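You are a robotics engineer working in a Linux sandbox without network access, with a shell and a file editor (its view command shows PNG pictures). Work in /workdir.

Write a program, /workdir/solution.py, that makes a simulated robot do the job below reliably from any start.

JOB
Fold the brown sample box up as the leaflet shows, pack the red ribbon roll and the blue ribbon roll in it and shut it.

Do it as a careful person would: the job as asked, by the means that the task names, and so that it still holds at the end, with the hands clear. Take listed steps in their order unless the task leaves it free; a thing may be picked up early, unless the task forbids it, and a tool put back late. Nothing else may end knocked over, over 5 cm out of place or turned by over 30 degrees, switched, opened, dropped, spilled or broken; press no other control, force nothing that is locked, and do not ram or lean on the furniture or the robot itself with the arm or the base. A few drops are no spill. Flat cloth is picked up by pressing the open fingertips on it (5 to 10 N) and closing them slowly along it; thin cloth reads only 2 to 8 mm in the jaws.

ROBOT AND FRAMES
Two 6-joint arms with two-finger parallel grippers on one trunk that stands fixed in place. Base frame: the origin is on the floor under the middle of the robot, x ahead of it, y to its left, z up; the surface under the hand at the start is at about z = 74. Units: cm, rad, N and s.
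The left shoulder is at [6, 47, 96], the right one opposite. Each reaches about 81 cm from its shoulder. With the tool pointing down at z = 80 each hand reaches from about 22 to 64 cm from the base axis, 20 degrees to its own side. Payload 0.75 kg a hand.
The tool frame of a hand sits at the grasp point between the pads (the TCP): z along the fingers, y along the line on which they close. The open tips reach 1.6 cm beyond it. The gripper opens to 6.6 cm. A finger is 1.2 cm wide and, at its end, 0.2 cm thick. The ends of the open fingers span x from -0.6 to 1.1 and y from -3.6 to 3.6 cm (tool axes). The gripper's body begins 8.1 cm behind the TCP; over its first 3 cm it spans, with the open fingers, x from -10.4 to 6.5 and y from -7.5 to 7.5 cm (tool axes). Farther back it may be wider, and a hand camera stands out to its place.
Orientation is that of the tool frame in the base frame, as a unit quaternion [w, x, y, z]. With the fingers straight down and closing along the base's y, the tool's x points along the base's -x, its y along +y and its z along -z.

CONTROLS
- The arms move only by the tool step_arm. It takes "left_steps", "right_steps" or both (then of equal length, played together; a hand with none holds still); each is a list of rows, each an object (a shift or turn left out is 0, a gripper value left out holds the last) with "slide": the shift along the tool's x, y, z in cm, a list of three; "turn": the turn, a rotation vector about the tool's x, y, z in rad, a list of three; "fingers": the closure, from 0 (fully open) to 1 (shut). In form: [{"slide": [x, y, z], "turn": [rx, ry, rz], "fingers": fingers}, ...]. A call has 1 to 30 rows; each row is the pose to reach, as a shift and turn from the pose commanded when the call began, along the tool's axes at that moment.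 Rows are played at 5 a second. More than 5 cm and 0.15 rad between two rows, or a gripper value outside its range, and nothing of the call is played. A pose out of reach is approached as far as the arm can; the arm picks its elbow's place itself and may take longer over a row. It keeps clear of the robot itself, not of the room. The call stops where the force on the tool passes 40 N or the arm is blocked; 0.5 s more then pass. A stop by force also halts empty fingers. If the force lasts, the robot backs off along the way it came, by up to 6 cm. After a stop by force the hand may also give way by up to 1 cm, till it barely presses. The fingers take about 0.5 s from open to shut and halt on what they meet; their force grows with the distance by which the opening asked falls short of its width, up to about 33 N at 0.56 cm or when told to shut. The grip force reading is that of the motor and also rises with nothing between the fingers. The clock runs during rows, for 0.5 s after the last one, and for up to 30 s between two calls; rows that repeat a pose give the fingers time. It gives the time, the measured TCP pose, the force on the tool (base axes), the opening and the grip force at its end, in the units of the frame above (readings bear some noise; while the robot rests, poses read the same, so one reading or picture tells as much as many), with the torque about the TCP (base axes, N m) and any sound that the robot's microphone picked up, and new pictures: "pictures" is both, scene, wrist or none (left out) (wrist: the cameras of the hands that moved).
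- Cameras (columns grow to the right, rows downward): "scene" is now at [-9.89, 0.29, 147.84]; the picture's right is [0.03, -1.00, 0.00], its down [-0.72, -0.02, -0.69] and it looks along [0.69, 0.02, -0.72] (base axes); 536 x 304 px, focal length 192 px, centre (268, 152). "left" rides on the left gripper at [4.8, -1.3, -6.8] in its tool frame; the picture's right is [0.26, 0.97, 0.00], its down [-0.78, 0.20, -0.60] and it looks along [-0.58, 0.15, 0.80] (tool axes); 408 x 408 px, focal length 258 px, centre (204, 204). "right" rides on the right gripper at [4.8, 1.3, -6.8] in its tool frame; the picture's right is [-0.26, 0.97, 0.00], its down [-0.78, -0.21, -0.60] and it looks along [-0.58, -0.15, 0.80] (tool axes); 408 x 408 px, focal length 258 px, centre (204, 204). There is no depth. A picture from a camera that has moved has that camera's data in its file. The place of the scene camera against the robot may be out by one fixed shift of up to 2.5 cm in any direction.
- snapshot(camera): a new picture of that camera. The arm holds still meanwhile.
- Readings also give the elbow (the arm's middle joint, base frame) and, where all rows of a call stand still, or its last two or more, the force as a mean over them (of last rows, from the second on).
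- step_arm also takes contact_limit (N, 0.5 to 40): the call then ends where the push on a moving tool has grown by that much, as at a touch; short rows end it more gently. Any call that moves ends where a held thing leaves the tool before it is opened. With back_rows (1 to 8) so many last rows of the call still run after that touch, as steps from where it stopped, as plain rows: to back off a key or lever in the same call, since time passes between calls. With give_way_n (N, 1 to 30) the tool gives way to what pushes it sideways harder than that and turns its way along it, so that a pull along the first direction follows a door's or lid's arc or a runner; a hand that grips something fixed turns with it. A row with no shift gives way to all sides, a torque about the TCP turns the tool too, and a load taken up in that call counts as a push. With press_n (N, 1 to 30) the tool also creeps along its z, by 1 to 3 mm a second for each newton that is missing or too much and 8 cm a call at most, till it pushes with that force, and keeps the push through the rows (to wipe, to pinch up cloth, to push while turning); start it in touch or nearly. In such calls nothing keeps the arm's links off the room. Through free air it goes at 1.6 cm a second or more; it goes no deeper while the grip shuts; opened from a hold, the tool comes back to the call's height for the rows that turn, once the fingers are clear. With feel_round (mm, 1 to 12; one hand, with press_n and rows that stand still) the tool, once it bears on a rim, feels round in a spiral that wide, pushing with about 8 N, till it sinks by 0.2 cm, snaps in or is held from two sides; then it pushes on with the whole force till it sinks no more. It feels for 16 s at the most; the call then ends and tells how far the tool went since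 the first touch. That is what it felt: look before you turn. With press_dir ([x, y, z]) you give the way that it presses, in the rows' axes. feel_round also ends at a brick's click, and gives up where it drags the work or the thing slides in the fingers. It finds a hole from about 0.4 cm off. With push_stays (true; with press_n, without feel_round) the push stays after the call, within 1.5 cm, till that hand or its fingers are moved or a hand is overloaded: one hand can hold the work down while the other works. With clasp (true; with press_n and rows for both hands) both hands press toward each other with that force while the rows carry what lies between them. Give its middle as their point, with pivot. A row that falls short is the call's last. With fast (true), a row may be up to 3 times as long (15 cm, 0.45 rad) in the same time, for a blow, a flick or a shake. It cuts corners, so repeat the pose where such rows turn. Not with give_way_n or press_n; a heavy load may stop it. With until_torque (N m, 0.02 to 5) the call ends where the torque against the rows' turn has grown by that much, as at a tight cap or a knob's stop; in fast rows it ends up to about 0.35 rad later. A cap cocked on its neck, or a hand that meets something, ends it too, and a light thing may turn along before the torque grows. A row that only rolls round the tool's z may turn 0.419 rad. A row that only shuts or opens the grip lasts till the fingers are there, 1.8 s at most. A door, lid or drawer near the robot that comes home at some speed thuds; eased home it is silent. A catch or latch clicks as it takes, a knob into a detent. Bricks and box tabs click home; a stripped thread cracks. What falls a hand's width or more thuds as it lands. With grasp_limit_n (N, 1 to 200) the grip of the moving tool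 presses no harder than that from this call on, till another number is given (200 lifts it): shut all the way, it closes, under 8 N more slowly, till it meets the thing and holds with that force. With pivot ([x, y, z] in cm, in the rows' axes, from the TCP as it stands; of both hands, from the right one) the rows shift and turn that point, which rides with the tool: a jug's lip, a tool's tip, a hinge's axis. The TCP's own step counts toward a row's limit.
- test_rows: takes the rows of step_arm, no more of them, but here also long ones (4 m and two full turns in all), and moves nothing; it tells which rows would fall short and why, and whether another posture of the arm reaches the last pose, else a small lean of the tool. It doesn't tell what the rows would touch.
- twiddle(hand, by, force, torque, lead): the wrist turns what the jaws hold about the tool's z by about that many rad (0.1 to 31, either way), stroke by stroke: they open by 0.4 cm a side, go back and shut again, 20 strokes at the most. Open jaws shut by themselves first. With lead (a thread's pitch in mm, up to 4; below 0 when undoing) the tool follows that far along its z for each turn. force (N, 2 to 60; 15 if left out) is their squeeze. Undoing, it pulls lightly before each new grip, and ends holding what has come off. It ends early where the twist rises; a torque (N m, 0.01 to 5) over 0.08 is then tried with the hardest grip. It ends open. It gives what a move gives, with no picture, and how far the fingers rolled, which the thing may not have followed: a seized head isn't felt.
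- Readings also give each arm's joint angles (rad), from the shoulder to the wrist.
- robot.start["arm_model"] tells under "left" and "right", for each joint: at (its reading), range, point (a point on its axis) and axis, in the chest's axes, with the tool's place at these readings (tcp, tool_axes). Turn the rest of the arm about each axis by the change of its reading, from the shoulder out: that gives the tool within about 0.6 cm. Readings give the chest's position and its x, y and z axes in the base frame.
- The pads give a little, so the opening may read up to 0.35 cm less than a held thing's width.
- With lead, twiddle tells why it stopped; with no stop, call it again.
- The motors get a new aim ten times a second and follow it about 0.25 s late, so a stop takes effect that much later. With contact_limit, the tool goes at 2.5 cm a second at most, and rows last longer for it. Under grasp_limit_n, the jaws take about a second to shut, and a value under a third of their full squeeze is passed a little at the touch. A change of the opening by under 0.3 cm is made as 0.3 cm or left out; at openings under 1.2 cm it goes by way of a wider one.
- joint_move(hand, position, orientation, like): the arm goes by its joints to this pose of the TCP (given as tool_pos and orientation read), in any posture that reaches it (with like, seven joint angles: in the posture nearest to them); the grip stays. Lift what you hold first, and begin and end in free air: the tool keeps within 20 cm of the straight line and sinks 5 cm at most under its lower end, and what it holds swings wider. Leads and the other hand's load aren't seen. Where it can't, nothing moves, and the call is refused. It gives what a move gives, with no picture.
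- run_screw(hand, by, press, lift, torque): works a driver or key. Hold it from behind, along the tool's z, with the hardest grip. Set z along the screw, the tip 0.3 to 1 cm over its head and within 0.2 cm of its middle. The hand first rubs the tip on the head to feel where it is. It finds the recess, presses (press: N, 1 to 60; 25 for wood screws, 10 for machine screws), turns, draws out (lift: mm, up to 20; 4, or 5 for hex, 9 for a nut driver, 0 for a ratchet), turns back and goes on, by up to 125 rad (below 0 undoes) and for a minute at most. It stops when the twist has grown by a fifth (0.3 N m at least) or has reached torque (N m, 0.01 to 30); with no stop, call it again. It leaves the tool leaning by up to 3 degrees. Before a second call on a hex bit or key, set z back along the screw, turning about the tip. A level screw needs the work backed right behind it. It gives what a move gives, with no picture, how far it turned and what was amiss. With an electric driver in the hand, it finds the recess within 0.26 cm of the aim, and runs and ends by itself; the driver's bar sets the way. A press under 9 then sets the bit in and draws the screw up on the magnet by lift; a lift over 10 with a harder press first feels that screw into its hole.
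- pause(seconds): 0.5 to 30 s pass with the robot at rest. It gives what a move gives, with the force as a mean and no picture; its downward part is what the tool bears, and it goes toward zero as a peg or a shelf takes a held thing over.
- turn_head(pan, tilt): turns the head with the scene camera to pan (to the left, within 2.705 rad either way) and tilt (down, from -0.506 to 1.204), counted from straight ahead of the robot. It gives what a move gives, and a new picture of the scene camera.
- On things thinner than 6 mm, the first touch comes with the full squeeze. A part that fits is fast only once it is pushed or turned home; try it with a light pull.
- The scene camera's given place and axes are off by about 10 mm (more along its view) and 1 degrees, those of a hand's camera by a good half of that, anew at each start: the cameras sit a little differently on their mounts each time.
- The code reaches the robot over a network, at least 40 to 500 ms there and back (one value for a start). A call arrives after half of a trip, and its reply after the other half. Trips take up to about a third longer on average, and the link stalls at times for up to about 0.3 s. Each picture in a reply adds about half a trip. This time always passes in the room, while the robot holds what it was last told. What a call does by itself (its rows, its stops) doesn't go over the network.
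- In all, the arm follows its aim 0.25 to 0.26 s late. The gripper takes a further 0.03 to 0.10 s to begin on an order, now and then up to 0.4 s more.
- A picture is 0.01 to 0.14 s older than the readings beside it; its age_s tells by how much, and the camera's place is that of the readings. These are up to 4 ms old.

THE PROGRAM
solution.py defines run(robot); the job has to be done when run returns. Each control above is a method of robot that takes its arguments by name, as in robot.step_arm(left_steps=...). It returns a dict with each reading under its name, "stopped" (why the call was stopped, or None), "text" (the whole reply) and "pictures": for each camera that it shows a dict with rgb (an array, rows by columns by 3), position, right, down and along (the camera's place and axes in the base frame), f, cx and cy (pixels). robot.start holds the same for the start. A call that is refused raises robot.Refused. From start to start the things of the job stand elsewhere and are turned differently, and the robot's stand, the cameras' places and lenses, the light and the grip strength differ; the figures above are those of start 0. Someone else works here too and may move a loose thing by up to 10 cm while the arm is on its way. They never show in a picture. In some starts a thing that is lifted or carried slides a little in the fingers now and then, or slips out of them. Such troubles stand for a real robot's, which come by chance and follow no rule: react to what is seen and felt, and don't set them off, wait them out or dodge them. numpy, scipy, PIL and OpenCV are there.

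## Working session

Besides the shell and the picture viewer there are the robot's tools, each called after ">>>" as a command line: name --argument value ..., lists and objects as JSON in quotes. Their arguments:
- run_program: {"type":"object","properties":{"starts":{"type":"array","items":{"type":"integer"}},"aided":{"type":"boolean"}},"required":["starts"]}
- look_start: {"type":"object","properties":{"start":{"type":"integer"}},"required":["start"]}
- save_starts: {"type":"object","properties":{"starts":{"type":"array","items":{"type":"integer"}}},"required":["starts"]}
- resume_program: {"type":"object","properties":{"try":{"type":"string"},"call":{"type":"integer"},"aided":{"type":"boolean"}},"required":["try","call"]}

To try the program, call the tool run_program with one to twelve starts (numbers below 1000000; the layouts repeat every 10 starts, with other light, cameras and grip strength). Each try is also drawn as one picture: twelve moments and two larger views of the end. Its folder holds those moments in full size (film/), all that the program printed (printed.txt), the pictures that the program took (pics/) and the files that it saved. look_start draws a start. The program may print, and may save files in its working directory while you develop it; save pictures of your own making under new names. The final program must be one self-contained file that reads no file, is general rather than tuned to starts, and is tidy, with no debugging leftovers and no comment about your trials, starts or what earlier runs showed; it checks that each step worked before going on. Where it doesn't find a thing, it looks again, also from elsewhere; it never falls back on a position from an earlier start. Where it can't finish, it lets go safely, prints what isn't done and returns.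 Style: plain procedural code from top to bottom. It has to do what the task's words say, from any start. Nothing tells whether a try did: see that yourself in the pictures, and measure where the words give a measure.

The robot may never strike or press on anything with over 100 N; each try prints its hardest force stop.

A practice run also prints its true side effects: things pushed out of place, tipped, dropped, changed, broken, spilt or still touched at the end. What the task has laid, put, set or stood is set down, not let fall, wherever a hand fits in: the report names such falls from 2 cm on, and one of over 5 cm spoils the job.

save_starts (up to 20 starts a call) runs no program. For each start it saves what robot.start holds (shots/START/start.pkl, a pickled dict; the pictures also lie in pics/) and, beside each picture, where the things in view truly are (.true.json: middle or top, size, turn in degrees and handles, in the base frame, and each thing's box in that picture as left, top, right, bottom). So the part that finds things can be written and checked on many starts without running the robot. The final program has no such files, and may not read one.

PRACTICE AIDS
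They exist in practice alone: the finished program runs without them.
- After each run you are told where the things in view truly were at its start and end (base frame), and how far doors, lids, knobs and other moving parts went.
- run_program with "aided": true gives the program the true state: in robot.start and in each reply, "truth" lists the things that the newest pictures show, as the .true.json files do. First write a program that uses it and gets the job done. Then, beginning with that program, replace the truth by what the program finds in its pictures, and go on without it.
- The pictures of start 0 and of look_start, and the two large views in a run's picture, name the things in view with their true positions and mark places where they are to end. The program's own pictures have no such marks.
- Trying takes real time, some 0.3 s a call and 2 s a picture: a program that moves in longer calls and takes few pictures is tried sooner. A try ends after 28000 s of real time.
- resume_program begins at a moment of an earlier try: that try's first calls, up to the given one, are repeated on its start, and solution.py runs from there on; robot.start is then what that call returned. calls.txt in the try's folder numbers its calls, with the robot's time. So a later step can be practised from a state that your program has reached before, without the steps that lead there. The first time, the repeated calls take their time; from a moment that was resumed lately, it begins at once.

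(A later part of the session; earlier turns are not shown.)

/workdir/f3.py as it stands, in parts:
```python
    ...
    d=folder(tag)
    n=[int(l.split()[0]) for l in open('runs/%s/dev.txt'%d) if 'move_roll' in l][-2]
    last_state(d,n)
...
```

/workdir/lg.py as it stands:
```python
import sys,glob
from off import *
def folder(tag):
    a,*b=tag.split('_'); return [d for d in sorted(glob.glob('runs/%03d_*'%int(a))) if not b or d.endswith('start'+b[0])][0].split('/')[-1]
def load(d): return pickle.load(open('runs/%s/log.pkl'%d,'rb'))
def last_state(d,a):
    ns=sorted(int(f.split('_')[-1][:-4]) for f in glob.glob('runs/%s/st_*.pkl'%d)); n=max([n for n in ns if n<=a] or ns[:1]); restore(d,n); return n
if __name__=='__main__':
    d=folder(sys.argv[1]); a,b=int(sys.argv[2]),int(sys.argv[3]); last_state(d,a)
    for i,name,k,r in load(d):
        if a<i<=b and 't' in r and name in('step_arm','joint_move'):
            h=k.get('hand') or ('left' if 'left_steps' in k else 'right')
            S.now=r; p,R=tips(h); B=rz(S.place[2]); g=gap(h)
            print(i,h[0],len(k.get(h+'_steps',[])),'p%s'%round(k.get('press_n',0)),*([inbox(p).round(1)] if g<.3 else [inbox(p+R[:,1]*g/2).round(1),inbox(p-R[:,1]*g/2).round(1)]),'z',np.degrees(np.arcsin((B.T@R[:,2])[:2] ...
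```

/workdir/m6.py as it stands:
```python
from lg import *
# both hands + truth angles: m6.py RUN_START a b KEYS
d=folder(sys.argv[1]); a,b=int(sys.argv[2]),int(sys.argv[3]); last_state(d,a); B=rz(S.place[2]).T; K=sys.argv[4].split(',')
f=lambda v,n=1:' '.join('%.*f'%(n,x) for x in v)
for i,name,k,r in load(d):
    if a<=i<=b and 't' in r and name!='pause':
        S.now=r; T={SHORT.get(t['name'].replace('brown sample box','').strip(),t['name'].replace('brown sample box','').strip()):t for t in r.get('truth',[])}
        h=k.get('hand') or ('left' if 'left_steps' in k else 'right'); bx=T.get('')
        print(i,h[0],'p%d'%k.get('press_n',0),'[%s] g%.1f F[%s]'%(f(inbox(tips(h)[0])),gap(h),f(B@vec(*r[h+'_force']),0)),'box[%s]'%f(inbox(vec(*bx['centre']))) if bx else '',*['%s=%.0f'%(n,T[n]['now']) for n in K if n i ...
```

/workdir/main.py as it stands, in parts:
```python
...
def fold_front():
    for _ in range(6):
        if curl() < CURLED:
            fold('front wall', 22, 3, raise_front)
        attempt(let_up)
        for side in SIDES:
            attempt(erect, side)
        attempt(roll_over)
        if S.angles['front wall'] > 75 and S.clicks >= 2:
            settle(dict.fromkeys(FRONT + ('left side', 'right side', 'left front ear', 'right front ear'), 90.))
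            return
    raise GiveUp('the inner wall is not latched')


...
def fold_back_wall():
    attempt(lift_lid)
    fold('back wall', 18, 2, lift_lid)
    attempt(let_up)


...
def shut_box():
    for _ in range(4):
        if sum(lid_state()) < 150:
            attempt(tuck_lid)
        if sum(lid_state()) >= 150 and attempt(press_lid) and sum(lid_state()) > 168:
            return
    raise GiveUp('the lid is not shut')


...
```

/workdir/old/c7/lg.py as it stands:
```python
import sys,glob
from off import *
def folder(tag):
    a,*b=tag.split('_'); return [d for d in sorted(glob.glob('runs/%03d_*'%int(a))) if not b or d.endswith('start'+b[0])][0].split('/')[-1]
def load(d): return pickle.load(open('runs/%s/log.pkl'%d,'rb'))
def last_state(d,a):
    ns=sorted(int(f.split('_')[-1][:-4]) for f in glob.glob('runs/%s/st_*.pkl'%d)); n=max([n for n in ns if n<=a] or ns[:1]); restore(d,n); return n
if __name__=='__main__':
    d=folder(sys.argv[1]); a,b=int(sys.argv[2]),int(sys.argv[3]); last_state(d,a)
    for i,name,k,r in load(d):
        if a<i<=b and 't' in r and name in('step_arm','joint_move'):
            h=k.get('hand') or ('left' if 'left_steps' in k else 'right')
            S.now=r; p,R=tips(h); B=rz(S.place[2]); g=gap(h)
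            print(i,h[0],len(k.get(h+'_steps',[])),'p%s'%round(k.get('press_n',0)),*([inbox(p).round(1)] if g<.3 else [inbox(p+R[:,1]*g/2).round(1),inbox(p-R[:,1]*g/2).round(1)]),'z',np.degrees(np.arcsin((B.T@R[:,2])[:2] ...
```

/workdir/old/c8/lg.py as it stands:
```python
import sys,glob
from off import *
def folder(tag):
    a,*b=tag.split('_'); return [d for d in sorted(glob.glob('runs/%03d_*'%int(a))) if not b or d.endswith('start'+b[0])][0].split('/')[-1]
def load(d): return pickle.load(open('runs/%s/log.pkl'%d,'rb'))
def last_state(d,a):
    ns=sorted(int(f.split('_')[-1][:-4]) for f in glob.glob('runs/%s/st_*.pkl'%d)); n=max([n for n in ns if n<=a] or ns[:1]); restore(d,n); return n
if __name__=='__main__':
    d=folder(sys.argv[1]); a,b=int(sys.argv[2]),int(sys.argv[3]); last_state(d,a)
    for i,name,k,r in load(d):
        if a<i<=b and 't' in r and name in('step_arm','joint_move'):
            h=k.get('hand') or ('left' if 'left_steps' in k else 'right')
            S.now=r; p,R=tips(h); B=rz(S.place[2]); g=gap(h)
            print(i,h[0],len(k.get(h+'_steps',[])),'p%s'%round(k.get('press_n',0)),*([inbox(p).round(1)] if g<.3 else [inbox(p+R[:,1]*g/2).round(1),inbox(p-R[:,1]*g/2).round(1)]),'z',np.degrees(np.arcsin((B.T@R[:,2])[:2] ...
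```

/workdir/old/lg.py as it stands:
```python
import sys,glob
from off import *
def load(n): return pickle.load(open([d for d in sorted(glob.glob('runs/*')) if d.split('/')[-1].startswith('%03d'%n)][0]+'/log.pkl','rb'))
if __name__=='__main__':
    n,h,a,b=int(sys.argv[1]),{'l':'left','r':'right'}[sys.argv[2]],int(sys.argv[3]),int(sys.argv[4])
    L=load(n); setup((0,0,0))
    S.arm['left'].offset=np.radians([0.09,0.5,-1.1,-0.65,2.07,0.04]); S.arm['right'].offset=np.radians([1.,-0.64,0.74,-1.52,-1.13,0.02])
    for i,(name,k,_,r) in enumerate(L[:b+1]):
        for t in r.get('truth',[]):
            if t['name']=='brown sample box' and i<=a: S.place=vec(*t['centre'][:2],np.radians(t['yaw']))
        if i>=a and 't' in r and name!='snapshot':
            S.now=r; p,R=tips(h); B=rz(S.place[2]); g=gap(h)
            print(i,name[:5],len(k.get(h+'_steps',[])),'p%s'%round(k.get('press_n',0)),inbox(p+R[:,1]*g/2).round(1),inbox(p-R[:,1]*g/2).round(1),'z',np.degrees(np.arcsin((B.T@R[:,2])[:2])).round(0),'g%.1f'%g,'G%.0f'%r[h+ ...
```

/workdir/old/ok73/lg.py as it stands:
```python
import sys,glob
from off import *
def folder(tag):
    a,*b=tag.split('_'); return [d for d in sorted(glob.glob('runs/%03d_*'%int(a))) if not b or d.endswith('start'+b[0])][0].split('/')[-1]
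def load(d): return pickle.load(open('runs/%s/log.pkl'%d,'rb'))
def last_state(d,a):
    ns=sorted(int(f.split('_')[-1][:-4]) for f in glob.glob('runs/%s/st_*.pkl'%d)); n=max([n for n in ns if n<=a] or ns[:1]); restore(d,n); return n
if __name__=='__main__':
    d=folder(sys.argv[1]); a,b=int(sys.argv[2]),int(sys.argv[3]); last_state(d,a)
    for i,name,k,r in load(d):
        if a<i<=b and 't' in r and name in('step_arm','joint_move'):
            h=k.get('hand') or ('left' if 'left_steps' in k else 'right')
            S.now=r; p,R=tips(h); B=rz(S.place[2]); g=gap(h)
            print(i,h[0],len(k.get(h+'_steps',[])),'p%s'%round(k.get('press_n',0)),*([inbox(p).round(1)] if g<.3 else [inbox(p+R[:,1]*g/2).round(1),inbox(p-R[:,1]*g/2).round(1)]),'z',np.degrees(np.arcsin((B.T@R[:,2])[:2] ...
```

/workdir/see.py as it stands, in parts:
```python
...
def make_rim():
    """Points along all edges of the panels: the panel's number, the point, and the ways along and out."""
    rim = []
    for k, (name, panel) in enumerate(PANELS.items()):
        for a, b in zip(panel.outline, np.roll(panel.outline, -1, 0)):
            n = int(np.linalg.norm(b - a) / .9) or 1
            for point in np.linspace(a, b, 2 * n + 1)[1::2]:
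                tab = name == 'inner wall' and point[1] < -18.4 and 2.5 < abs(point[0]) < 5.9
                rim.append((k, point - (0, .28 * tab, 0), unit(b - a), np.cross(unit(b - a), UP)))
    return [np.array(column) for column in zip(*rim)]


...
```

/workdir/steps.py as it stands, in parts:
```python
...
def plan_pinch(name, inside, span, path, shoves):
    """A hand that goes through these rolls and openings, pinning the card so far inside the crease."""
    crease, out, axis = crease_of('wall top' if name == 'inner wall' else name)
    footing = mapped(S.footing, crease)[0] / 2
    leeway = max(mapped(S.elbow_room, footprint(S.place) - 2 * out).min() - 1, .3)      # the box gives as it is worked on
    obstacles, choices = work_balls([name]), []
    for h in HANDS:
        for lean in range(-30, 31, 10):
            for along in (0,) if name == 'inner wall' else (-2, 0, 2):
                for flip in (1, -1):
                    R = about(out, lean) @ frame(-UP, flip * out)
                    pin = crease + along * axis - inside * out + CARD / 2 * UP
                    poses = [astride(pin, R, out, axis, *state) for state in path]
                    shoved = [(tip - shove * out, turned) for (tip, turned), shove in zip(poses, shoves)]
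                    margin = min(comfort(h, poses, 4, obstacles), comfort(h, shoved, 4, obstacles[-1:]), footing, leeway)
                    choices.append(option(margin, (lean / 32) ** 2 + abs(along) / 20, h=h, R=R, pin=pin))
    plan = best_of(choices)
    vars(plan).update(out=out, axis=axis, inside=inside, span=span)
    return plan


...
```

```bash
cd /workdir && cat > f6.py <<'E'
import sys
from lg import *
for r_ in sys.argv[1:]:
  for d in sorted(glob.glob('runs/%03d_*'%int(r_))):
    d=d.split('/')[-1]; lines=open('runs/%s/dev.txt'%d).read().split('\n')
    marks={int(l.split()[0]):l.split()[1] for l in lines if len(l.split())>1 and l.split()[0].isdigit() and l.split()[1] in('roll_over','HEARD','stroke','bend','lift_lid','tuck_lid','press_lid')}
    c=[n for n,m in marks.items() if m=='HEARD']
    if not c: continue
    s=d[4:]+' '; last=None; mx=0
    for i,name,k,r in load(d):
        T={t['name'].replace('brown sample box','').strip():t for t in r.get('truth',[])}
        if i in marks and i>=c[0]: s+=marks[i][0]+'.'
        if 'wall top' in T and 'inner wall' in T:
            v=T['wall top']['now'],T['inner wall']['now']
            if i>=c[0] and (last is None or abs(v[0]-last)>.9): s+='[%d] %.0f/%.0f '%(i,*v); last=v[0]
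    print(s)
E
python f6.py 82 83; python m6.py 83_137 $(grep roll_over runs/083_start137/dev.txt | head -1 | cut -d' ' -f1) $(( $(grep HEARD runs/083_start137/dev.txt | head -1 | cut -d' ' -f1) + 16 )) FW,WT,IW | cut -c1-120
```

```text
start109 H.[668] 80/101 [670] 84/96 [671] 91/89 [672] 94/87 [675] 92/87 s.s.s.s.s.b.s.s.s.s.b.s.s.s.[1022] 92/88 s.l.[1094] 89/90 [1095] 81/98 [1096] 79/100 t.p.
start110 H.[713] 80/101 [715] 86/95 [716] 92/89 [717] 94/87 [720] 92/87 s.s.s.s.b.s.s.s.s.b.s.s.s.[1059] 92/88 l.[1082] 88/92 [1083] 81/98 t.p.
start112 H.[628] 80/100 [629] 88/93 [630] 90/91 s.s.s.s.[727] 89/90 b.s.s.s.s.s.b.s.s.s.l.[1022] 82/97 t.p.
start113 H.[615] 80/99 [616] 89/92 [617] 90/90 s.s.s.s.b.[742] 89/90 s.s.s.b.s.s.s.l.[966] 88/91 [967] 80/99 t.p.
start116 H.[746] 80/100 [748] 86/95 [749] 91/89 [750] 93/88 s.s.[796] 92/87 s.s.b.s.s.s.b.s.s.s.l.[1070] 90/89 [1071] 82/97 t.p.
start119 H.[670] 79/101 [671] 85/96 [672] 91/90 [673] 94/87 [676] 92/87 s.s.s.b.s.s.s.s.b.s.s.s.s.[1007] 92/88 l.[1047] 89/91 [1048] 80/99 [1049] 78/101 t.p.
start120 H.[746] 81/100 [748] 84/96 [749] 92/88 [750] 94/87 [753] 92/87 s.s.s.s.s.b.s.s.s.s.b.[1044] 92/88 s.s.s.s.l.[1190] 88/91 [1191] 81/98 t.p.
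start126 H.[697] 80/101 [699] 84/96 [700] 91/89 [701] 94/87 [704] 92/87 s.s.s.s.b.s.s.s.s.b.s.s.s.[1024] 92/88 s.l.[1073] 90/90 [1074] 82/97 t.[1177] 81/98 p.
start129 H.[679] 80/101 [681] 86/94 [682] 92/89 [683] 94/87 [686] 92/87 s.s.s.s.b.s.s.s.b.s.s.[965] 92/88 s.l.[1034] 89/90 [1035] 85/94 t.p.
start106 H.[717] 80/100 [719] 87/94 [720] 91/89 [721] 94/87 [724] 92/87 s.s.s.s.b.s.s.s.b.s.s.s.l.[1083] 92/88 [1092] 89/90 [1093] 80/99 t.p.
start130 H.[752] 80/100 [754] 87/93 [755] 92/88 [756] 94/87 [759] 92/87 s.s.s.s.s.b.s.s.s.s.s.b.s.[1098] 92/88 s.s.s.l.[1213] 87/92 [1214] 84/96 t.p.
start131 H.[712] 80/101 [714] 86/94 [715] 91/89 [716] 94/87 [719] 92/87 s.s.s.s.b.s.s.s.b.s.s.s.l.[1053] 92/88 [1062] 88/91 [1063] 82/98 t.p.
start132 H.[713] 80/100 [715] 85/96 [716] 91/89 [717] 93/88 s.[743] 92/87 s.s.s.b.s.s.s.s.b.s.s.s.s.[1077] 91/88 l.[1105] 88/91 [1106] 80/99 [1107] 78/101 t.p.
start133 H.[690] 80/100 [691] 83/97 [692] 90/90 [693] 93/87 [697] 92/87 s.s.s.b.s.s.s.s.b.s.s.s.s.l.[1043] 91/88 [1069] 90/90 [1070] 83/96 t.p.
start134 H.[621] 80/100 [623] 86/94 [624] 91/89 [625] 94/87 [628] 92/87 s.s.s.s.b.s.s.s.s.b.s.s.s.[953] 92/88 l.[993] 88/91 [994] 80/99 [995] 79/100 t.p.
start135 H.[611] 80/101 [612] 82/98 [613] 90/90 [615] 91/89 [617] 90/89 s.s.s.s.b.s.s.s.s.b.s.s.s.s.l.[1023] 88/92 [1024] 81/98 t.p.
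start136 H.[691] 80/101 [693] 86/95 [694] 91/89 [695] 92/88 s.s.[741] 92/88 s.s.b.s.s.s.s.b.s.s.s.s.l.[1107] 89/90 [1108] 80/99 t.p.
start137 H.[761] 80/100 [763] 85/95 [764] 91/89 [765] 94/87 [768] 92/87 s.s.s.s.b.s.s.s.s.b.s.s.s.s.[1111] 92/88 l.[1161] 89/90 [1162] 81/98 [1163] 76/103 t.p.
start138 H.[701] 80/101 [703] 86/94 [704] 89/91 [705] 88/91 s.s.s.s.b.s.s.s.b.s.s.s.l.[1073] 87/92 [1074] 82/97 t.p.
start139 H.[642] 80/101 [644] 86/95 [645] 92/89 [646] 94/87 [649] 92/87 s.s.s.s.b.s.s.s.s.b.s.s.[952] 92/88 s.l.[1018] 87/92 [1019] 80/99 t.p.
start149 H.[667] 80/101 [668] 86/95 [669] 91/89 [670] 94/87 [673] 92/87 s.s.s.s.s.b.s.s.s.s.b.s.s.[1001] 92/88 s.s.l.[1089] 90/89 [1090] 82/98 t.p.
710 r p0 [0.1 4.5 9.2] g6.6 F[7 6 2] box[-0.2 -0.3 0.2] FW=37 WT=1 IW=33  
712 r p0 [-0.0 4.4 9.2] g0.0 F[6 5 1] box[-0.2 -0.3 0.2] FW=37 WT=1 IW=33  
713 r p0 [0.4 4.4 1.2] g0.0 F[-2 -2 3] box[-0.2 -0.3 0.2] FW=37 WT=1  
714 r p6 [0.3 4.3 0.6] g0.0 F[1 3 9] box[-0.2 -0.4 0.1] FW=37 WT=1  
715 r p14 [0.4 4.3 0.5] g0.0 F[-2 1 15] box[-0.2 -0.4 0.1] FW=37 WT=1  
716 r p23 [0.3 4.2 0.6] g0.0 F[0 3 24] box[-0.3 -0.5 0.1] FW=37 WT=1  
717 r p23 [0.3 4.1 0.6] g0.0 F[2 4 25] box[-0.3 -0.5 0.1] FW=37 WT=1  
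721 l p0 [-0.2 -16.3 13.8] g6.6 F[5 -4 2] box[-0.3 -0.5 0.1] FW=37 WT=1 IW=33  
722 l p0 [-0.3 -16.2 13.9] g0.0 F[5 -3 1] box[-0.3 -0.5 0.1] FW=37 WT=1 IW=33  
723 l p0 [0.0 -16.4 4.8] g0.0 F[1 -1 3] box[-0.3 -0.5 0.1] FW=37 WT=1 IW=33  
724 l p0 [-0.3 -14.3 5.5] g0.0 F[5 -4 3] box[-0.3 -0.5 0.1] FW=37 WT=1 IW=33  
725 l p0 [-0.2 -12.6 6.3] g3.0 F[4 -4 1] box[-0.3 -0.5 0.1] FW=58 WT=2 IW=34  
726 l p0 [-0.4 -10.0 6.0] g6.0 F[4 -5 5] box[-0.3 -0.5 0.1] FW=79 WT=4 IW=42  
727 l p0 [-0.4 -8.2 5.3] g6.3 F[5 -7 4] box[-0.3 -0.5 0.1] FW=91 WT=7 IW=51  
728 l p0 [-0.5 -7.6 4.3] g6.3 F[6 -8 6] box[-0.3 -0.5 0.1] FW=92 WT=14 IW=70  
729 l p0 [-0.4 -7.5 4.2] g6.4 F[-3 2 4] box[-0.3 -0.5 0.1] FW=92 WT=13 IW=72  
730 l p0 [-0.5 -7.4 3.7] g5.6 F[5 -8 8] box[-0.3 -0.5 0.1] FW=91 WT=13 IW=92  
731 l p0 [-0.4 -7.3 3.1] g5.6 F[1 -2 11] box[-0.3 -0.5 0.1] FW=91 WT=12 IW=102  
732 l p0 [-0.5 -7.0 3.2] g4.1 F[2 -4 12] box[-0.3 -0.6 0.1] FW=91 WT=15 IW=106  
733 l p0 [-0.4 -7.1 2.9] g4.2 F[-6 8 14] box[-0.3 -0.6 0.1] FW=90 WT=18 IW=109  
734 l p0 [-0.5 -7.3 2.8] g2.8 F[-0 1 14] box[-0.3 -0.6 0.1] FW=89 WT=26 IW=113  
735 l p0 [-0.5 -7.5 2.7] g2.4 F[-5 8 11] box[-0.3 -0.6 0.1] FW=89 WT=31 IW=115  
736 l p0 [-0.4 -7.6 2.6] g1.8 F[0 0 15] box[-0.3 -0.6 0.1] FW=90 WT=41 IW=117  
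737 l p0 [-0.4 -8.1 2.0] g1.2 F[1 -3 13] box[-0.3 -0.6 0.1] FW=90 WT=51 IW=122  
738 l p0 [2.8 -7.9 2.4] g1.7 F[-5 10 0] box[-0.2 -0.8 0.1] FW=90 WT=45 IW=120  
739 l p0 [3.4 -8.2 1.2] g1.8 F[-3 5 5] box[-0.2 -0.8 0.1] FW=90 WT=50 IW=123  
740 l p0 [3.7 -8.4 1.4] g1.8 F[-0 4 -8] box[-0.2 -0.8 0.1] FW=91 WT=51 IW=123  
741 l p0 [3.5 -8.1 2.2] g1.7 F[0 4 -5] box[-0.2 -0.8 0.1] FW=90 WT=48 IW=121  
742 r p6 [0.2 3.9 0.6] g0.0 F[3 2 10] box[-0.3 -0.9 0.1] FW=90 WT=47 IW=121  
743 r p0 [1.0 5.1 6.9] g0.0 F[0 0 -4] box[-0.6 -1.3 0.2] FW=90 WT=44 IW=120  
744 r p0 [1.1 5.2 6.8] g0.0 F[-7 -5 -4] box[-0.6 -1.3 0.2] FW=90 WT=44 IW=120  
745 r p0 [-4.1 -9.3 11.7] g0.0 F[7 6 4] box[-0.6 -1.3 0.2] FW=90 WT=44 IW=120  
746 r p0 [-4.1 -9.3 6.7] g0.0 F[7 6 3] box[-0.7 -1.3 0.2] FW=90 WT=44 IW=120  
747 r p5 [-4.3 -9.6 6.0] g0.0 F[7 6 8] box[-0.9 -1.4 0.3] FW=90 WT=44 IW=120  
748 r p12 [-4.2 -9.7 5.9] g0.0 F[4 3 13] box[-0.9 -1.4 0.2] FW=90 WT=44 IW=119  
749 r p19 [-4.3 -9.6 5.8] g0.0 F[2 2 18] box[-0.9 -1.4 0.2] FW=90 WT=49 IW=115  
750 r p26 [-4.3 -9.5 5.8] g0.0 F[5 3 26] box[-0.9 -1.4 0.2] FW=89 WT=58 IW=107  
751 r p26 [-4.3 -9.4 5.8] g0.0 F[3 2 2] box[-0.9 -1.4 0.1] FW=89 WT=76 IW=90 STOP 
752 r p5 [-4.5 -9.9 5.8] g0.0 F[7 8 8] box[-1.5 -1.7 0.2] FW=89 WT=71 IW=94  
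753 r p0 [-4.5 -9.8 5.9] g0.0 F[-8 -7 -3] box[-1.4 -1.6 0.2] FW=89 WT=71 IW=95  
754 r p0 [-4.5 -9.8 6.0] g0.0 F[6 6 5] box[-1.4 -1.6 0.1] FW=89 WT=70 IW=96  
755 l p0 [2.3 -8.9 2.5] g0.8 F[-1 2 0] box[-1.5 -1.4 0.2] FW=90 WT=69 IW=111  
756 l p0 [2.4 -8.8 2.5] g0.9 F[-2 3 1] box[-1.5 -1.4 0.2] FW=90 WT=69 IW=111  
757 r p0 [-4.1 -10.0 6.3] g0.0 F[0 1 -4] box[-1.5 -1.3 0.2] FW=90 WT=69 IW=111  
758 r p5 [-4.6 -10.4 5.8] g0.0 F[6 5 3] box[-1.5 -1.3 0.2] FW=90 WT=69 IW=111  
759 r p12 [-4.6 -10.4 5.7] g0.0 F[6 6 15] box[-1.4 -1.3 0.2] FW=90 WT=70 IW=110  
760 r p19 [-4.6 -10.3 5.9] g0.0 F[-1 -2 16] box[-1.4 -1.3 0.1] FW=90 WT=71 IW=109  
761 r p26 [-4.5 -10.3 5.8] g0.0 F[-1 -1 26] box[-1.3 -1.2 0.1] FW=90 WT=80 IW=100  click, click
762 r p26 [-4.4 -10.2 5.8] g0.0 F[-6 -7 27] box[-1.3 -1.2 0.1] FW=90 WT=80 IW=100  
763 l p0 [2.5 -8.7 2.5] g3.0 F[1 -0 1] box[-1.2 -1.2 0.1] FW=91 WT=85 IW=95  
764 r p26 [-4.2 -10.0 5.7] g0.0 F[-3 -5 35] box[-1.1 -1.1 0.1] FW=91 WT=91 IW=89  
765 l p0 [7.2 -8.3 9.7] g3.0 F[-0 -1 -5] box[-1.1 -1.1 0.1] FW=91 WT=94 IW=87  
766 r p5 [-4.2 -9.8 5.7] g0.0 F[-11 -11 17] box[-0.9 -0.8 0.1] FW=91 WT=94 IW=87  
767 r p0 [-3.6 -9.4 5.6] g0.0 F[-7 -8 12] box[-0.5 -0.5 0.1] FW=90 WT=94 IW=87  
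768 r p0 [-3.7 -9.4 5.7] g0.0 F[-1 -2 4] box[-0.5 -0.5 0.1] FW=90 WT=92 IW=87  
769 r p0 [-4.2 -9.9 12.7] g0.0 F[1 1 -4] box[-0.5 -0.4 0.2] FW=89 WT=92 IW=87  
770 r p0 [7.7 33.0 25.0] g0.0 F[-6 0 -0] box[-0.5 -0.4 0.2] FW=89 WT=92 IW=87  
771 r p0 [7.8 33.0 25.0] g6.6 F[-4 0 -0] box[-0.5 -0.4 0.2] FW=89 WT=92 IW=87  
772 l p0 [7.3 -8.1 14.9] g3.0 F[1 -1 -4] box[-0.5 -0.4 0.2] FW=89 WT=92 IW=87  
773 l p0 [4.6 -33.8 23.1] g3.0 F[-6 0 -1] box[-0.5 -0.4 0.2] FW=89 WT=92 IW=87  
774 l p0 [4.6 -33.7 23.2] g6.6 F[-5 -0 -0] box[-0.5 -0.4 0.2] FW=89 WT=92 IW=87  
```

```bash
cd /workdir && wc -l lib.py motion.py box.py see.py look.py steps.py front.py lid.py pack.py main.py && cat lid.py && cat main.py
```

```text
  169 lib.py
  183 motion.py
  106 box.py
  291 see.py
  327 look.py
  331 steps.py
  273 front.py
  226 lid.py
  122 pack.py
  130 main.py
 2158 total


# ---------------------------------------------------------------- back wall and lid

LID = 'back wall', 'lid', 'lid flap', 'left lid wing', 'right lid wing'
AJAR = 62           # the lid's crease while the flap is pushed in
TUCKED = 104        # the flap's crease while its edge passes the front wall
EASED = 25          # the flap is bent back so far, so that it springs against the inner wall and holds the lid shut
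# The upper fingertip's way behind the lid (y, z) with the hand's lean; the lower one comes up against the back wall.
CLOSING = (11.2, 11.3, 68), (8.6, 10.3, 70), (7.1, 10.4, 70), (6, 10.4, 70), (4.7, 9.6, 58), (3.55, 8.45, 46)
TUCKING = (42, 25), (52, 35), (AJAR - 2, 50), (AJAR, 65), (AJAR, 80), (AJAR, 93)        # creases of lid and flap
PRESSING = (7.6, 34, 3.2), (7.4, 22, 3.4), (7.4, 22, 5.2), (6.3, 25, 5.2), (5.3, 25, 5.2)     # height, pitch, opening


def plan_tray_hold(h):
    """Shut fingers on the floor of the finished tray, leaning out over its front wall."""
    obstacles, choices = work_balls(), []
    for point in (at(0, y, CARD) for y in (1.5, 3)):
        for lean in (15, 22, 29, 36):
            for swing_by in (-50, -25, 0, 25, 50):
                for turn in (0, 90, 180, 270):
                    R = about(UP, swing_by) @ about(way(1, 0), lean) @ frame(-UP, about(UP, turn) @ way(0, 1))
                    margin = comfort(h, [(point, R)], 0, obstacles)
                    if margin > 0:
                        balls = arm_balls(h, solve(h, point, R), 0)
                        margin = min(margin, 1, 2 * ball_gap(balls[balls[:, 3] > 1.2], obstacles))
                        ahead, above = (balls[:, :3] - at(0, 8.15)) @ way(0, -1), balls[:, 2] - TABLE - 5
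                        far = np.hypot(ahead, above)
                        slope = np.degrees(np.arctan2(above, ahead) + np.arcsin(np.minimum(balls[:, 3] / far, 1)))
                        free = 164 - slope[far < 18 + balls[:, 3]].max()
                        choices.append(option(margin, h=h, pose=(point, R), balls=balls))
                        choices[-1].score += min(free, 130) / 20
    return best_of(choices)


def plan_lift(hold):
    """Take the flap by its faces and lead it up till the back wall stands, then halfway back."""
    h, obstacles, choices = OTHER[hold.h], work_balls(LID), []
    now = [S.angles[name] for name in LID[:3]]
    states = [*np.linspace(now, (92, 0, EASED), 9), (64, 6, 40), (36, 12, 52)]
    spots = [spot('lid flap', zip(LID, state), 0, 30.3) for state in states]
    for x in (-2, 0, 2):
        for tilt in (-30, -15, 0, 15, 30):
            for flip in (1, -1):
                poses = [(point + way(x, 0), about(R[:, 2], tilt) @ frame(-R[:, 1], flip * R[:, 2])) for point, R in spots]
                margin = comfort(h, poses, 2, obstacles, hold.balls)
                choices.append(option(margin, (tilt / 60) ** 2 + abs(x) / 10, h=h, poses=poses))
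    return best_of(choices)


def plan_push(h, other, now):
    """One finger lifts the lid upright, then the other stands the back wall up, and only then the lid is tipped
    forward: if it came down before, its wings would land on the back ears."""
    obstacles, choices = work_balls(LID), []
    states = [now - (4, 6)] + [state for state in np.linspace(now, (50, 30), 3)[1:] if sum(now) < 75]
    fingers = [(spot('lid', zip(LID, state), 0, 24.3 if sum(state) < 85 else 20.5, -.15)[0], 63) for state in states]
    fingers += [(at(0, y, z), lean) for y, z, lean in CLOSING if y < in_box(fingers[-1][0])[1] or y < 7]
    gaps = [np.clip((finger[2] - TABLE - 2) / .9, 0, FULL_GAP) for finger, _ in fingers]
    for tilt in (-30, -15, 0, 15, 30):
        for flip in (1, -1):
            poses = []
            for (finger, lean), opening in zip(fingers, gaps):
                R = about(way(-1, 0), lean) @ about(way(0, 1), tilt) @ frame(-UP, way(0, flip))
                poses.append((finger + flip * R[:, 1] * opening / 2, R))
            margin = comfort(h, [(poses[0][0] + way(0, 7, 8), poses[0][1])] + poses, FULL_GAP, obstacles, other)
            choices.append(option(margin, (tilt / 60) ** 2, h=h, poses=poses, gaps=gaps))
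    return best_of(choices)


def plan_backstop(h):
    """Open fingers that stand against the front wall."""
    obstacles, choices = work_balls(LID), []
    for lean in (32, 40, 48):
        for flip in (1, -1):
            R = about(way(1, 0), lean) @ frame(-UP, way(flip, 0))
            pose = at(0, -8.35, 4.3) - .49 * R[:, 0] * np.sign(R[2, 0]), R
            drawback = abs(lean - 40) / 40 + .3 * (R[2, 0] < 0)
            choices.append(option(comfort(h, [pose], 5, obstacles), drawback, h=h, pose=pose))
    return best_of(choices)


def tuck_pose(plan, lid, flap, shift=0.):
    """Pose and opening with one fingertip on the flap and the other on the lid."""
    state = list(zip(LID, (88, lid, flap)))
    lower, upper = spot('lid flap', state, 0, 31.1, -.05)[0], spot('lid', state, 0, 26.1, -.05)[0]
    opening = np.linalg.norm(upper - lower)
    pitch = np.clip(np.degrees(np.arcsin((upper - lower)[2] / opening)), plan.least_pitch, 47)
    return *astride(lower + way(0, shift), plan.R, way(0, 1), way(1, 0), pitch, opening), opening


def press_pose(plan, height, pitch, opening, shift=0.):
    """Pose and opening with one fingertip on the lid and the other outside the front wall."""
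    return *astride(at(0, shift - 4.7, height), plan.R, way(0, -1), way(1, 0), pitch, opening), opening


def plan_tuck(h, other):
    obstacles, choices = work_balls(LID), []
    for tilt in (-30, -15, 0, 15, 30):
        for flip in (1, -1):
            for pitch in (8, 20):
                grip = SimpleNamespace(R=about(way(0, 1), tilt) @ frame(-UP, way(0, flip)), least_pitch=pitch)
                poses = [tuck_pose(grip, *state)[:2] for state in TUCKING[::2] + ((AJAR, TUCKED), (80, TUCKED))]
                poses = [(poses[0][0] + UP, poses[0][1]), *poses[1:], press_pose(grip, *PRESSING[-1])[:2]]
                margin = comfort(h, poses, 4, obstacles, other)
                choices.append(option(margin, (tilt / 50) ** 2 + pitch / 80, **vars(grip)))
    return best_of(choices)


def lid_state():
    return vec(S.angles['back wall'], S.angles['lid'])


def plan_shut(now, hands=HANDS):
    """One of these hands works at the front of the box, the other behind it."""
    choices = [plan_backstop(h) for h in hands]
    for h, stop in zip(hands, choices):
        if stop.margin > -1:
            stop.close = depend(stop, plan_push(OTHER[h], arm_balls(h, solve(h, *stop.pose), 5), now))
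        if stop.margin > -1:
            rear = arm_balls(OTHER[h], solve(OTHER[h], *stop.close.poses[-1]), FULL_GAP)
            stop.tuck = depend(stop, plan_tuck(h, rear))
    return best_of(choices)


def plan_lid():
    """A hold for raising the back wall, at a place where the lid can later be shut too."""
    choices = []
    for h in HANDS:
        hold = plan_tray_hold(h)
        hold.score = 2 * hold.margin
        if hold.margin > 0:
            depend(hold, plan_lift(hold))
            depend(hold, plan_shut(vec(27, 17), [h]))
        choices.append(hold)
    return best_of(choices)


def lift_lid():
    plan = feasible(plan_lift(held(plan_lid)))
    h, (tip, R) = plan.h, plan.poses[0]
    arrive(h, tip - 9 * R[:, 2], R)
    S.expected = {'back wall': 27, 'lid': 16, 'lid flap': 48}
    follow(h, [(tip - 4 * R[:, 2], R), (tip, R)], 1.5, gaps=4.5)
    nudge(h, gaps=0, hold=4, grasp_limit_n=200)
    for pose in plan.poses[1:-2]:
        strive(h, *pose, 0, 1, 1.5)
    follow(h, plan.poses[-2:], 1.5)
    nudge(h, gaps=FULL_GAP, hold=2)
    tip, R = plan.poses[-1]
    follow(h, [(tip - 7 * R[:, 2], R)], 1.5)


def push_lid(plan):
    h, (tip, R) = plan.h, plan.poses[0]
    arrive(h, tip + way(0, 7, 8), R)
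    follow(h, [(tip + way(0, 4.5), R), (tip, R)], 1.5, gaps=plan.gaps[0])
    for k in range(1, len(plan.poses)):
        if strive(h, *plan.poses[k], plan.gaps[k], 2, 1.5) > 1.3:       # it has jammed
            follow(h, plan.poses[k - 1::-1], 1.5)
            raise Upset


def tuck_lid():
    """One hand closes the lid most of the way and backs the box. The other pushes the flap in with one finger
    while its second finger brings the lid down."""
    plan = arrange(plan_shut, lid_state())
    h, rear, (tip, R) = plan.h, plan.close.h, plan.pose
    arrive(h, tip + way(0, -3, 9), R)
    follow(h, [(tip + way(0, -2), R), (tip, R)], 1.5, gaps=5)
    S.busy, S.expected = {h}, {'back wall': 88, 'lid': 90, 'lid flap': 88}
    push_lid(plan.close)
    S.busy = {rear}
    follow(h, [(tip + way(0, -3), R), (tip + way(0, -7, 4), R)], 1.5)

    def slack():
        """The rear finger tells how far the box has shifted."""
        point, turned = tips(rear)
        return (point - at(0, 8.3)) @ way(0, 1) + abs(turned[:, 1] @ way(0, 1)) * gap(rear) / 2

    def tuck(lid, flap, further=0.):
        """How far the hand ends above its aim."""
        point, turned, opening = tuck_pose(plan.tuck, lid, flap, slack() + further)
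        strive(h, point, turned, opening, 3, 3)
        if gap(h) > opening + .7:       # the flap's edge has slipped in between the jaws
            raise Upset
        return (tips(h)[0] - point)[2]

    tip, R, width = tuck_pose(plan.tuck, *TUCKING[0])
    follow(h, [(tip + way(0, -11, 2), R), (tip + UP, R)], 1.5, gaps=width)
    for state in TUCKING:
        tuck(*state)
    for further in (0, .35, .7, 1.05):
        if [tuck(lid, TUCKED, further) for lid in (AJAR + 4, 73, 80)][-1] < .6:
            break
    else:
        raise Upset
    for state in PRESSING:
        tip, R, width = press_pose(plan.tuck, *state, slack())
        strive(h, tip, R, width, 2, 1.5)
    follow(h, [(tip - 4 * R[:, 2], R), (tip + way(0, -4, 10), R)], 1)
    tip, R = tips(rear)
    follow(rear, [(tip + way(0, 2, 3), R), (tip + way(0, 6, 9), R)], 1)
    S.busy = set()


def plan_press():
    point, obstacles, choices = at(0, -4.4, 5), work_balls(LID), []
    for h in HANDS:
        for lean, R in leanings(h, point, (0, 15, 30)):
            margin = comfort(h, [(point + 9 * UP, R), (point, R)], 0, obstacles)
            choices.append(option(margin, lean / 60, h=h, pose=(point, R)))
    return best_of(choices)


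def press_lid():
    """Press the lid down level with the walls, let go, and give it time to spring open if it will."""
    plan = feasible(plan_press())
    h, (tip, R) = plan.h, plan.pose
    approach(h, tip, R, 0, stop=4)
    S.expected = {'back wall': 88, 'lid': 93, 'lid flap': 86}
    for height in (2.5, 1.2, 0):
        strive(h, tip + height * UP, R, 0, 2, 2)
    if tips(h)[0][2] > tip[2] + .5:
        raise Upset
    follow(h, [(tip + 3 * UP, R), (tip + 9 * UP, R)], 1)
    call('pause', seconds=8)


# ---------------------------------------------------------------- the job

def attempt(action, *arguments):
    """One piece of work, and a look at what came of it. False if it was broken off."""
    try:
        action(*arguments)
        calm = True
    except Upset:
        withdraw()
        calm = False
    look()
    return calm


def fold(name, angle, tries, action, *arguments):
    """Repeat an action till that crease is seen to rest at this angle or more."""
    for _ in range(tries):
        if S.angles[name] < angle:
            attempt(action, *arguments)
    if S.angles[name] < angle:
        raise GiveUp('the %s is not folded' % name)


def clear_work_place():
    goal = work_place()
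    for colour in 3 * COLOURS:
        seek_roll(colour)
        if distance_to_work(S.rolls[colour], goal) < 5.2:
            attempt(set_aside, colour, goal)


def bring_to_work_place():
    for _ in range(4):
        goal = work_place()
        off = np.diff(places_between(S.place, goal, 2), axis=0)[0]
        if np.hypot(*off[:2]) < 2.5 and abs(off[2]) < .09:
            break
        clear_work_place()
        attempt(carry, goal)


def fold_sides():
    clear_work_place()
    for name in sorted(('left side', 'right side'), key=lambda name: -plan_stroke(name).score):
        fold(name, 55, 14, stroke, name)
        attempt(bend, name, 154)
        fold(name, 78, 3, bend, name, 158)
    fold('inner wall', 23, 8, stroke, 'inner wall')     # far enough to be gripped later
    bring_to_work_place()


def fold_ears():
    for end in ENDS:
        for side in SIDES:
            fold(ear_name(side, end), 66, 4, fold_ear, side, end)


def fold_front():
    for _ in range(6):
        if curl() < CURLED:
            fold('front wall', 22, 3, raise_front)
        attempt(let_up)
        for side in SIDES:
            attempt(erect, side)
        attempt(roll_over)
        if S.angles['front wall'] > 75 and S.clicks >= 2:
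            settle(dict.fromkeys(FRONT + ('left side', 'right side', 'left front ear', 'right front ear'), 90.))
            return
    raise GiveUp('the inner wall is not latched')


def fold_lid_edges():
    for name in LID[3:]:
        fold(name, 55, 14, stroke, name)
        fold(name, 88, 3, bend, name, 168)
        settle({name: S.angles[name]})
    fold('lid flap', 55, 14, stroke, 'lid flap')


def fold_back_wall():
    attempt(lift_lid)
    fold('back wall', 18, 2, lift_lid)
    attempt(let_up)


def pack_rolls():
    for colour in 5 * COLOURS:
        if not packed(colour):
            attempt(pack, colour)
    for colour in COLOURS:
        if not packed(colour):
            raise GiveUp('the %s roll is not packed' % colour)


def shut_box():
    for _ in range(4):
        if sum(lid_state()) < 150:
            attempt(tuck_lid)
        if sum(lid_state()) >= 150 and attempt(press_lid) and sum(lid_state()) > 168:
            return
    raise GiveUp('the lid is not shut')


def begin(robot):
    S.robot, S.now = robot, robot.start
    S.arm = {h: read_arm(robot.start['arm_model'][h]) for h in HANDS}
    S.errors, S.known, S.white = np.zeros(30), np.eye(30), dict.fromkeys(CAMERAS, vec(155, 148, 136))
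    S.footing, S.elbow_room = np.full(CHART, 50.), np.full((*CHART, HEADROOM), 50.)
    S.place, S.angles, S.rolls = vec(42, 0, np.pi), dict.fromkeys(HINGES, 0.), {}
    S.expected, S.loose, S.busy, S.hold, S.laden, S.clicks = {}, set(), set(), None, None, 0
    for h in HANDS:
        take_stock(h)


STEPS = survey, fold_sides, fold_ears, fold_front, fold_lid_edges, fold_back_wall, pack_rolls, shut_box


def run(robot):
    begin(robot)
    for k, step in enumerate(STEPS):
        try:
            step()
        except (GiveUp, Upset, robot.Refused) as reason:
            withdraw()
            print('Stopped:', str(reason) or 'a hand met something', '- not done:',
                  ', '.join(left.__name__.replace('_', ' ') for left in STEPS[k:]))
            return
    print('The box is folded, packed and shut.')
```

```bash
cd /workdir && cat m6.py f6.py lg.py && cat hook.py && cat mk.sh && ls runs | tail -15
```

```text
from lg import *
# both hands + truth angles: m6.py RUN_START a b KEYS
d=folder(sys.argv[1]); a,b=int(sys.argv[2]),int(sys.argv[3]); last_state(d,a); B=rz(S.place[2]).T; K=sys.argv[4].split(',')
f=lambda v,n=1:' '.join('%.*f'%(n,x) for x in v)
for i,name,k,r in load(d):
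    if a<=i<=b and 't' in r and name!='pause':
        S.now=r; T={SHORT.get(t['name'].replace('brown sample box','').strip(),t['name'].replace('brown sample box','').strip()):t for t in r.get('truth',[])}
        h=k.get('hand') or ('left' if 'left_steps' in k else 'right'); bx=T.get('')
        print(i,h[0],'p%d'%k.get('press_n',0),'[%s] g%.1f F[%s]'%(f(inbox(tips(h)[0])),gap(h),f(B@vec(*r[h+'_force']),0)),'box[%s]'%f(inbox(vec(*bx['centre']))) if bx else '',*['%s=%.0f'%(n,T[n]['now']) for n in K if n in T],'STOP' if r.get('stopped') else '',r.get('heard') or '')
import sys
from lg import *
for r_ in sys.argv[1:]:
  for d in sorted(glob.glob('runs/%03d_*'%int(r_))):
    d=d.split('/')[-1]; lines=open('runs/%s/dev.txt'%d).read().split('\n')
    marks={int(l.split()[0]):l.split()[1] for l in lines if len(l.split())>1 and l.split()[0].isdigit() and l.split()[1] in('roll_over','HEARD','stroke','bend','lift_lid','tuck_lid','press_lid')}
    c=[n for n,m in marks.items() if m=='HEARD']
    if not c: continue
    s=d[4:]+' '; last=None; mx=0
    for i,name,k,r in load(d):
        T={t['name'].replace('brown sample box','').strip():t for t in r.get('truth',[])}
        if i in marks and i>=c[0]: s+=marks[i][0]+'.'
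        if 'wall top' in T and 'inner wall' in T:
            v=T['wall top']['now'],T['inner wall']['now']
            if i>=c[0] and (last is None or abs(v[0]-last)>.9): s+='[%d] %.0f/%.0f '%(i,*v); last=v[0]
    print(s)
import sys,glob
from off import *
def folder(tag):
    a,*b=tag.split('_'); return [d for d in sorted(glob.glob('runs/%03d_*'%int(a))) if not b or d.endswith('start'+b[0])][0].split('/')[-1]
def load(d): return pickle.load(open('runs/%s/log.pkl'%d,'rb'))
def last_state(d,a):
    ns=sorted(int(f.split('_')[-1][:-4]) for f in glob.glob('runs/%s/st_*.pkl'%d)); n=max([n for n in ns if n<=a] or ns[:1]); restore(d,n); return n
if __name__=='__main__':
    d=folder(sys.argv[1]); a,b=int(sys.argv[2]),int(sys.argv[3]); last_state(d,a)
    for i,name,k,r in load(d):
        if a<i<=b and 't' in r and name in('step_arm','joint_move'):
            h=k.get('hand') or ('left' if 'left_steps' in k else 'right')
            S.now=r; p,R=tips(h); B=rz(S.place[2]); g=gap(h)
            print(i,h[0],len(k.get(h+'_steps',[])),'p%s'%round(k.get('press_n',0)),*([inbox(p).round(1)] if g<.3 else [inbox(p+R[:,1]*g/2).round(1),inbox(p-R[:,1]*g/2).round(1)]),'z',np.degrees(np.arcsin((B.T@R[:,2])[:2])).round(0),'g%.1f'%g,'F',(B.T@vec(*r[h+'_force'])).round(0),*(['M',(B.T@vec(*r[h+'_moment']))[:2].round(2)] if len(sys.argv)>4 else []),'STOP' if r.get('stopped') else '')


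# ================================================================ dev hook
import pickle, time, traceback, os
np.set_printoptions(precision=2, suppress=True, linewidth=170)
LOG=[]; D=SimpleNamespace(n=0,verbose=set(),file=None,depth=[],T={},t0=time.time())
SHORT={'left side':'LS','right side':'RS','left front ear':'LFE','right front ear':'RFE','left back ear':'LBE','right back ear':'RBE','front wall':'FW','wall top':'WT','inner wall':'IW','back wall':'BW','lid':'LID','left lid wing':'LW','right lid wing':'RW','lid flap':'FL'}
def log(*a):
    if D.file is None: D.file=open('dev.txt','w')
    print(D.n,*a,file=D.file,flush=True)
_call=call
def call(name,**k):
    D.n+=1
    try: r=_call(name,**k)
    except S.robot.Refused as e:
        log('REFUSED',name,str(e)[:100]); raise
    LOG.append((D.n,name,k,r))
    if r.get('stopped') and 'left the tool' not in r['stopped']: log('STOP',D.depth[-1:],name,r['stopped'][:110])
    for key in r:
        if 'out of reach' in key: log('REACH',key)
    if r.get('heard'): log('HEARD',r['heard'])
    for t in r.get('truth',[]):
        n=t['name'].replace('brown sample box','').strip()
        D.T[n if 'roll' not in n else n+str(np.round(t['centre'][:2]))]=t
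    return r
def inbox(p): return rz(S.place[2]).T@(p-at(0,0))
def brief(h,tag='',*cams):
    D.T={}
    for c in cams or ['scene']: call('snapshot',camera=c)
    T=D.T; p,R=tips(h); b=T.get('',{})
    log(' ',tag,h[0],inbox(p).round(1),'g%.1f'%gap(h),(rz(S.place[2]).T@vec(*S.now[h+'_force'])).round(0),'box',inbox(vec(*b['centre']))[:2].round(1) if b else '',b.get('tilt'),*['%s=%.0f'%(SHORT[n],T[n]['now']) for n in SHORT if n in T and n in S.expected])
def save():
    d={k:v for k,v in vars(S).items() if k!='robot'}
    if S.hold: d['hold']=SimpleNamespace(**{**vars(S.hold),'kind':(S.hold.kind[0].__name__,S.hold.kind[1])})
    d['elbow_room']=S.elbow_room.astype(np.float16)
    d['now']={k:v for k,v in S.now.items() if k!='pictures'}
    os.makedirs('st',exist_ok=True); pickle.dump(d,open('st_%d.pkl'%D.n,'wb'))
def lift_chart(covered):
    x,y=np.mgrid[:CHART[0],:CHART[1]]; spots=np.dstack([x,y-70,0*x+74.]).reshape(-1,3); sight=spots-(-10,0,148); sight/=np.hypot(sight[:,:1],sight[:,1:2])
    covered=covered.astype(np.uint8); depth=sum(mapped(covered,spots-k*sight) for k in range(10)).reshape(CHART)
    return distance_transform_edt(np.arange(HEADROOM)>=3*(covered*depth)[...,None])
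def restore(d,n):
    vars(S).update(pickle.load(open('/workdir/runs/%s/st_%d.pkl'%(d,n),'rb'))); D.n=n
    if S.elbow_room.ndim==2: S.elbow_room=lift_chart(S.elbow_room==0)
    S.elbow_room=S.elbow_room.astype(float)
    if S.hold: S.hold.kind=(globals()[S.hold.kind[0]],S.hold.kind[1])
_look=look
def look():
    old=dict(S.angles); D.T={}; t=time.process_time(); _look(); T=D.T; b=T.get('',{})
    e=np.r_[S.place[:2]-b['centre'][:2],(np.degrees(S.place[2])-b['yaw']+180)%360-180] if b else np.zeros(3)
    log('look t%.0f'%S.now['t'],'(%.1f %.1f %.0f)'%(*S.place[:2],np.degrees(S.place[2])),'e(%.1f %.1f %.0f)'%tuple(e),
        *['%s=%.0f'%(SHORT[n],S.angles[n])+('/%.0f'%T[n]['now'] if n in T else '') for n in SHORT if abs(S.angles[n]-old[n])>3 or n in T and abs(T[n]['now']-S.angles[n])>4],
        'cpu%.0f'%(time.process_time()-t))
    save()
def wrap(name,show=True):
    f=globals()[name]
    def g(*a,**k):
        if show: log(name,*[x for x in a if isinstance(x,(str,int,float,np.ndarray))])
        D.depth.append(name)
        try: return f(*a,**k)
        except Upset:
            if show: log('UPSET in',name,[x.name+':%d'%x.lineno for x in traceback.extract_tb(__import__('sys').exc_info()[2])][-3:])
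            raise
        finally: D.depth.pop()
    g.__name__=name; globals()[name]=g
for _n in 'stroke bend erect carry drag fold_ear raise_front roll_over lift_lid tuck_lid press_lid move_roll withdraw'.split(): wrap(_n)
_refine=refine
def refine(*a,**k):
    r=_refine(*a,**k)
    if len(a)>4: log('calibrated miss %.2f'%r[1],*[np.degrees(S.errors[CAMERAS[h]][6:]).round(1) for h in HANDS])
    return r
_moved=box_moved
def box_moved():
    r=_moved()
    if r: log('BOX MOVED')
    return r
_trace=trace
def trace(plan,path,press,hold=0,**k):
    _trace(plan,path,press,hold,**k)
    if hold: brief(plan.h,'bent: want %s got %.0f'%(np.round(path[-1],1),rolled(plan,tips(plan.h))))
_feasible=feasible
def feasible(plan):
    if plan.score<.6: log('  score %.1f margin %.1f'%(plan.score,plan.margin),getattr(plan,'h',''))
    return _feasible(plan)
_arrange=arrange
def arrange(p,*a):
    t=time.process_time(); r=_arrange(p,*a); t=time.process_time()-t
    if t>8: log('  arrange',p.__name__,'%.1f cpu%.0f'%(r.score,t))
    return r
_strive=strive
def strive(h,*a,**k):
    r=_strive(h,*a,**k)
    if D.verbose&set(D.depth): brief(h,'%s short %.1f'%(inbox(a[0]).round(1),r))
    return r
def resume(d,n,*steps):
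    r=S.robot; restore(d,n); S.robot=r
    try:
        for step in steps: step()
    except GiveUp as e: log('GIVE UP',e); withdraw()
_run=run
def run(robot):
    try:
        if 'test' in globals():
            robot.start.setdefault('chest position',[0,0,96]); S.robot=robot; test()
        else: _run(robot)
    except Exception:
        log(traceback.format_exc()); raise
    finally:
        log('end real %.0f'%(time.time()-D.t0)); pickle.dump(LOG,open('log.pkl','wb'))
#!/bin/sh
cat lib.py motion.py box.py see.py look.py steps.py front.py lid.py pack.py main.py hook.py $1 > solution.py && python -c "import ast;ast.parse(open('solution.py').read())"
082_start120
082_start126
082_start129
083_start106
083_start130
083_start131
083_start132
083_start133
083_start134
083_start135
083_start136
083_start137
083_start138
083_start139
083_start149
```

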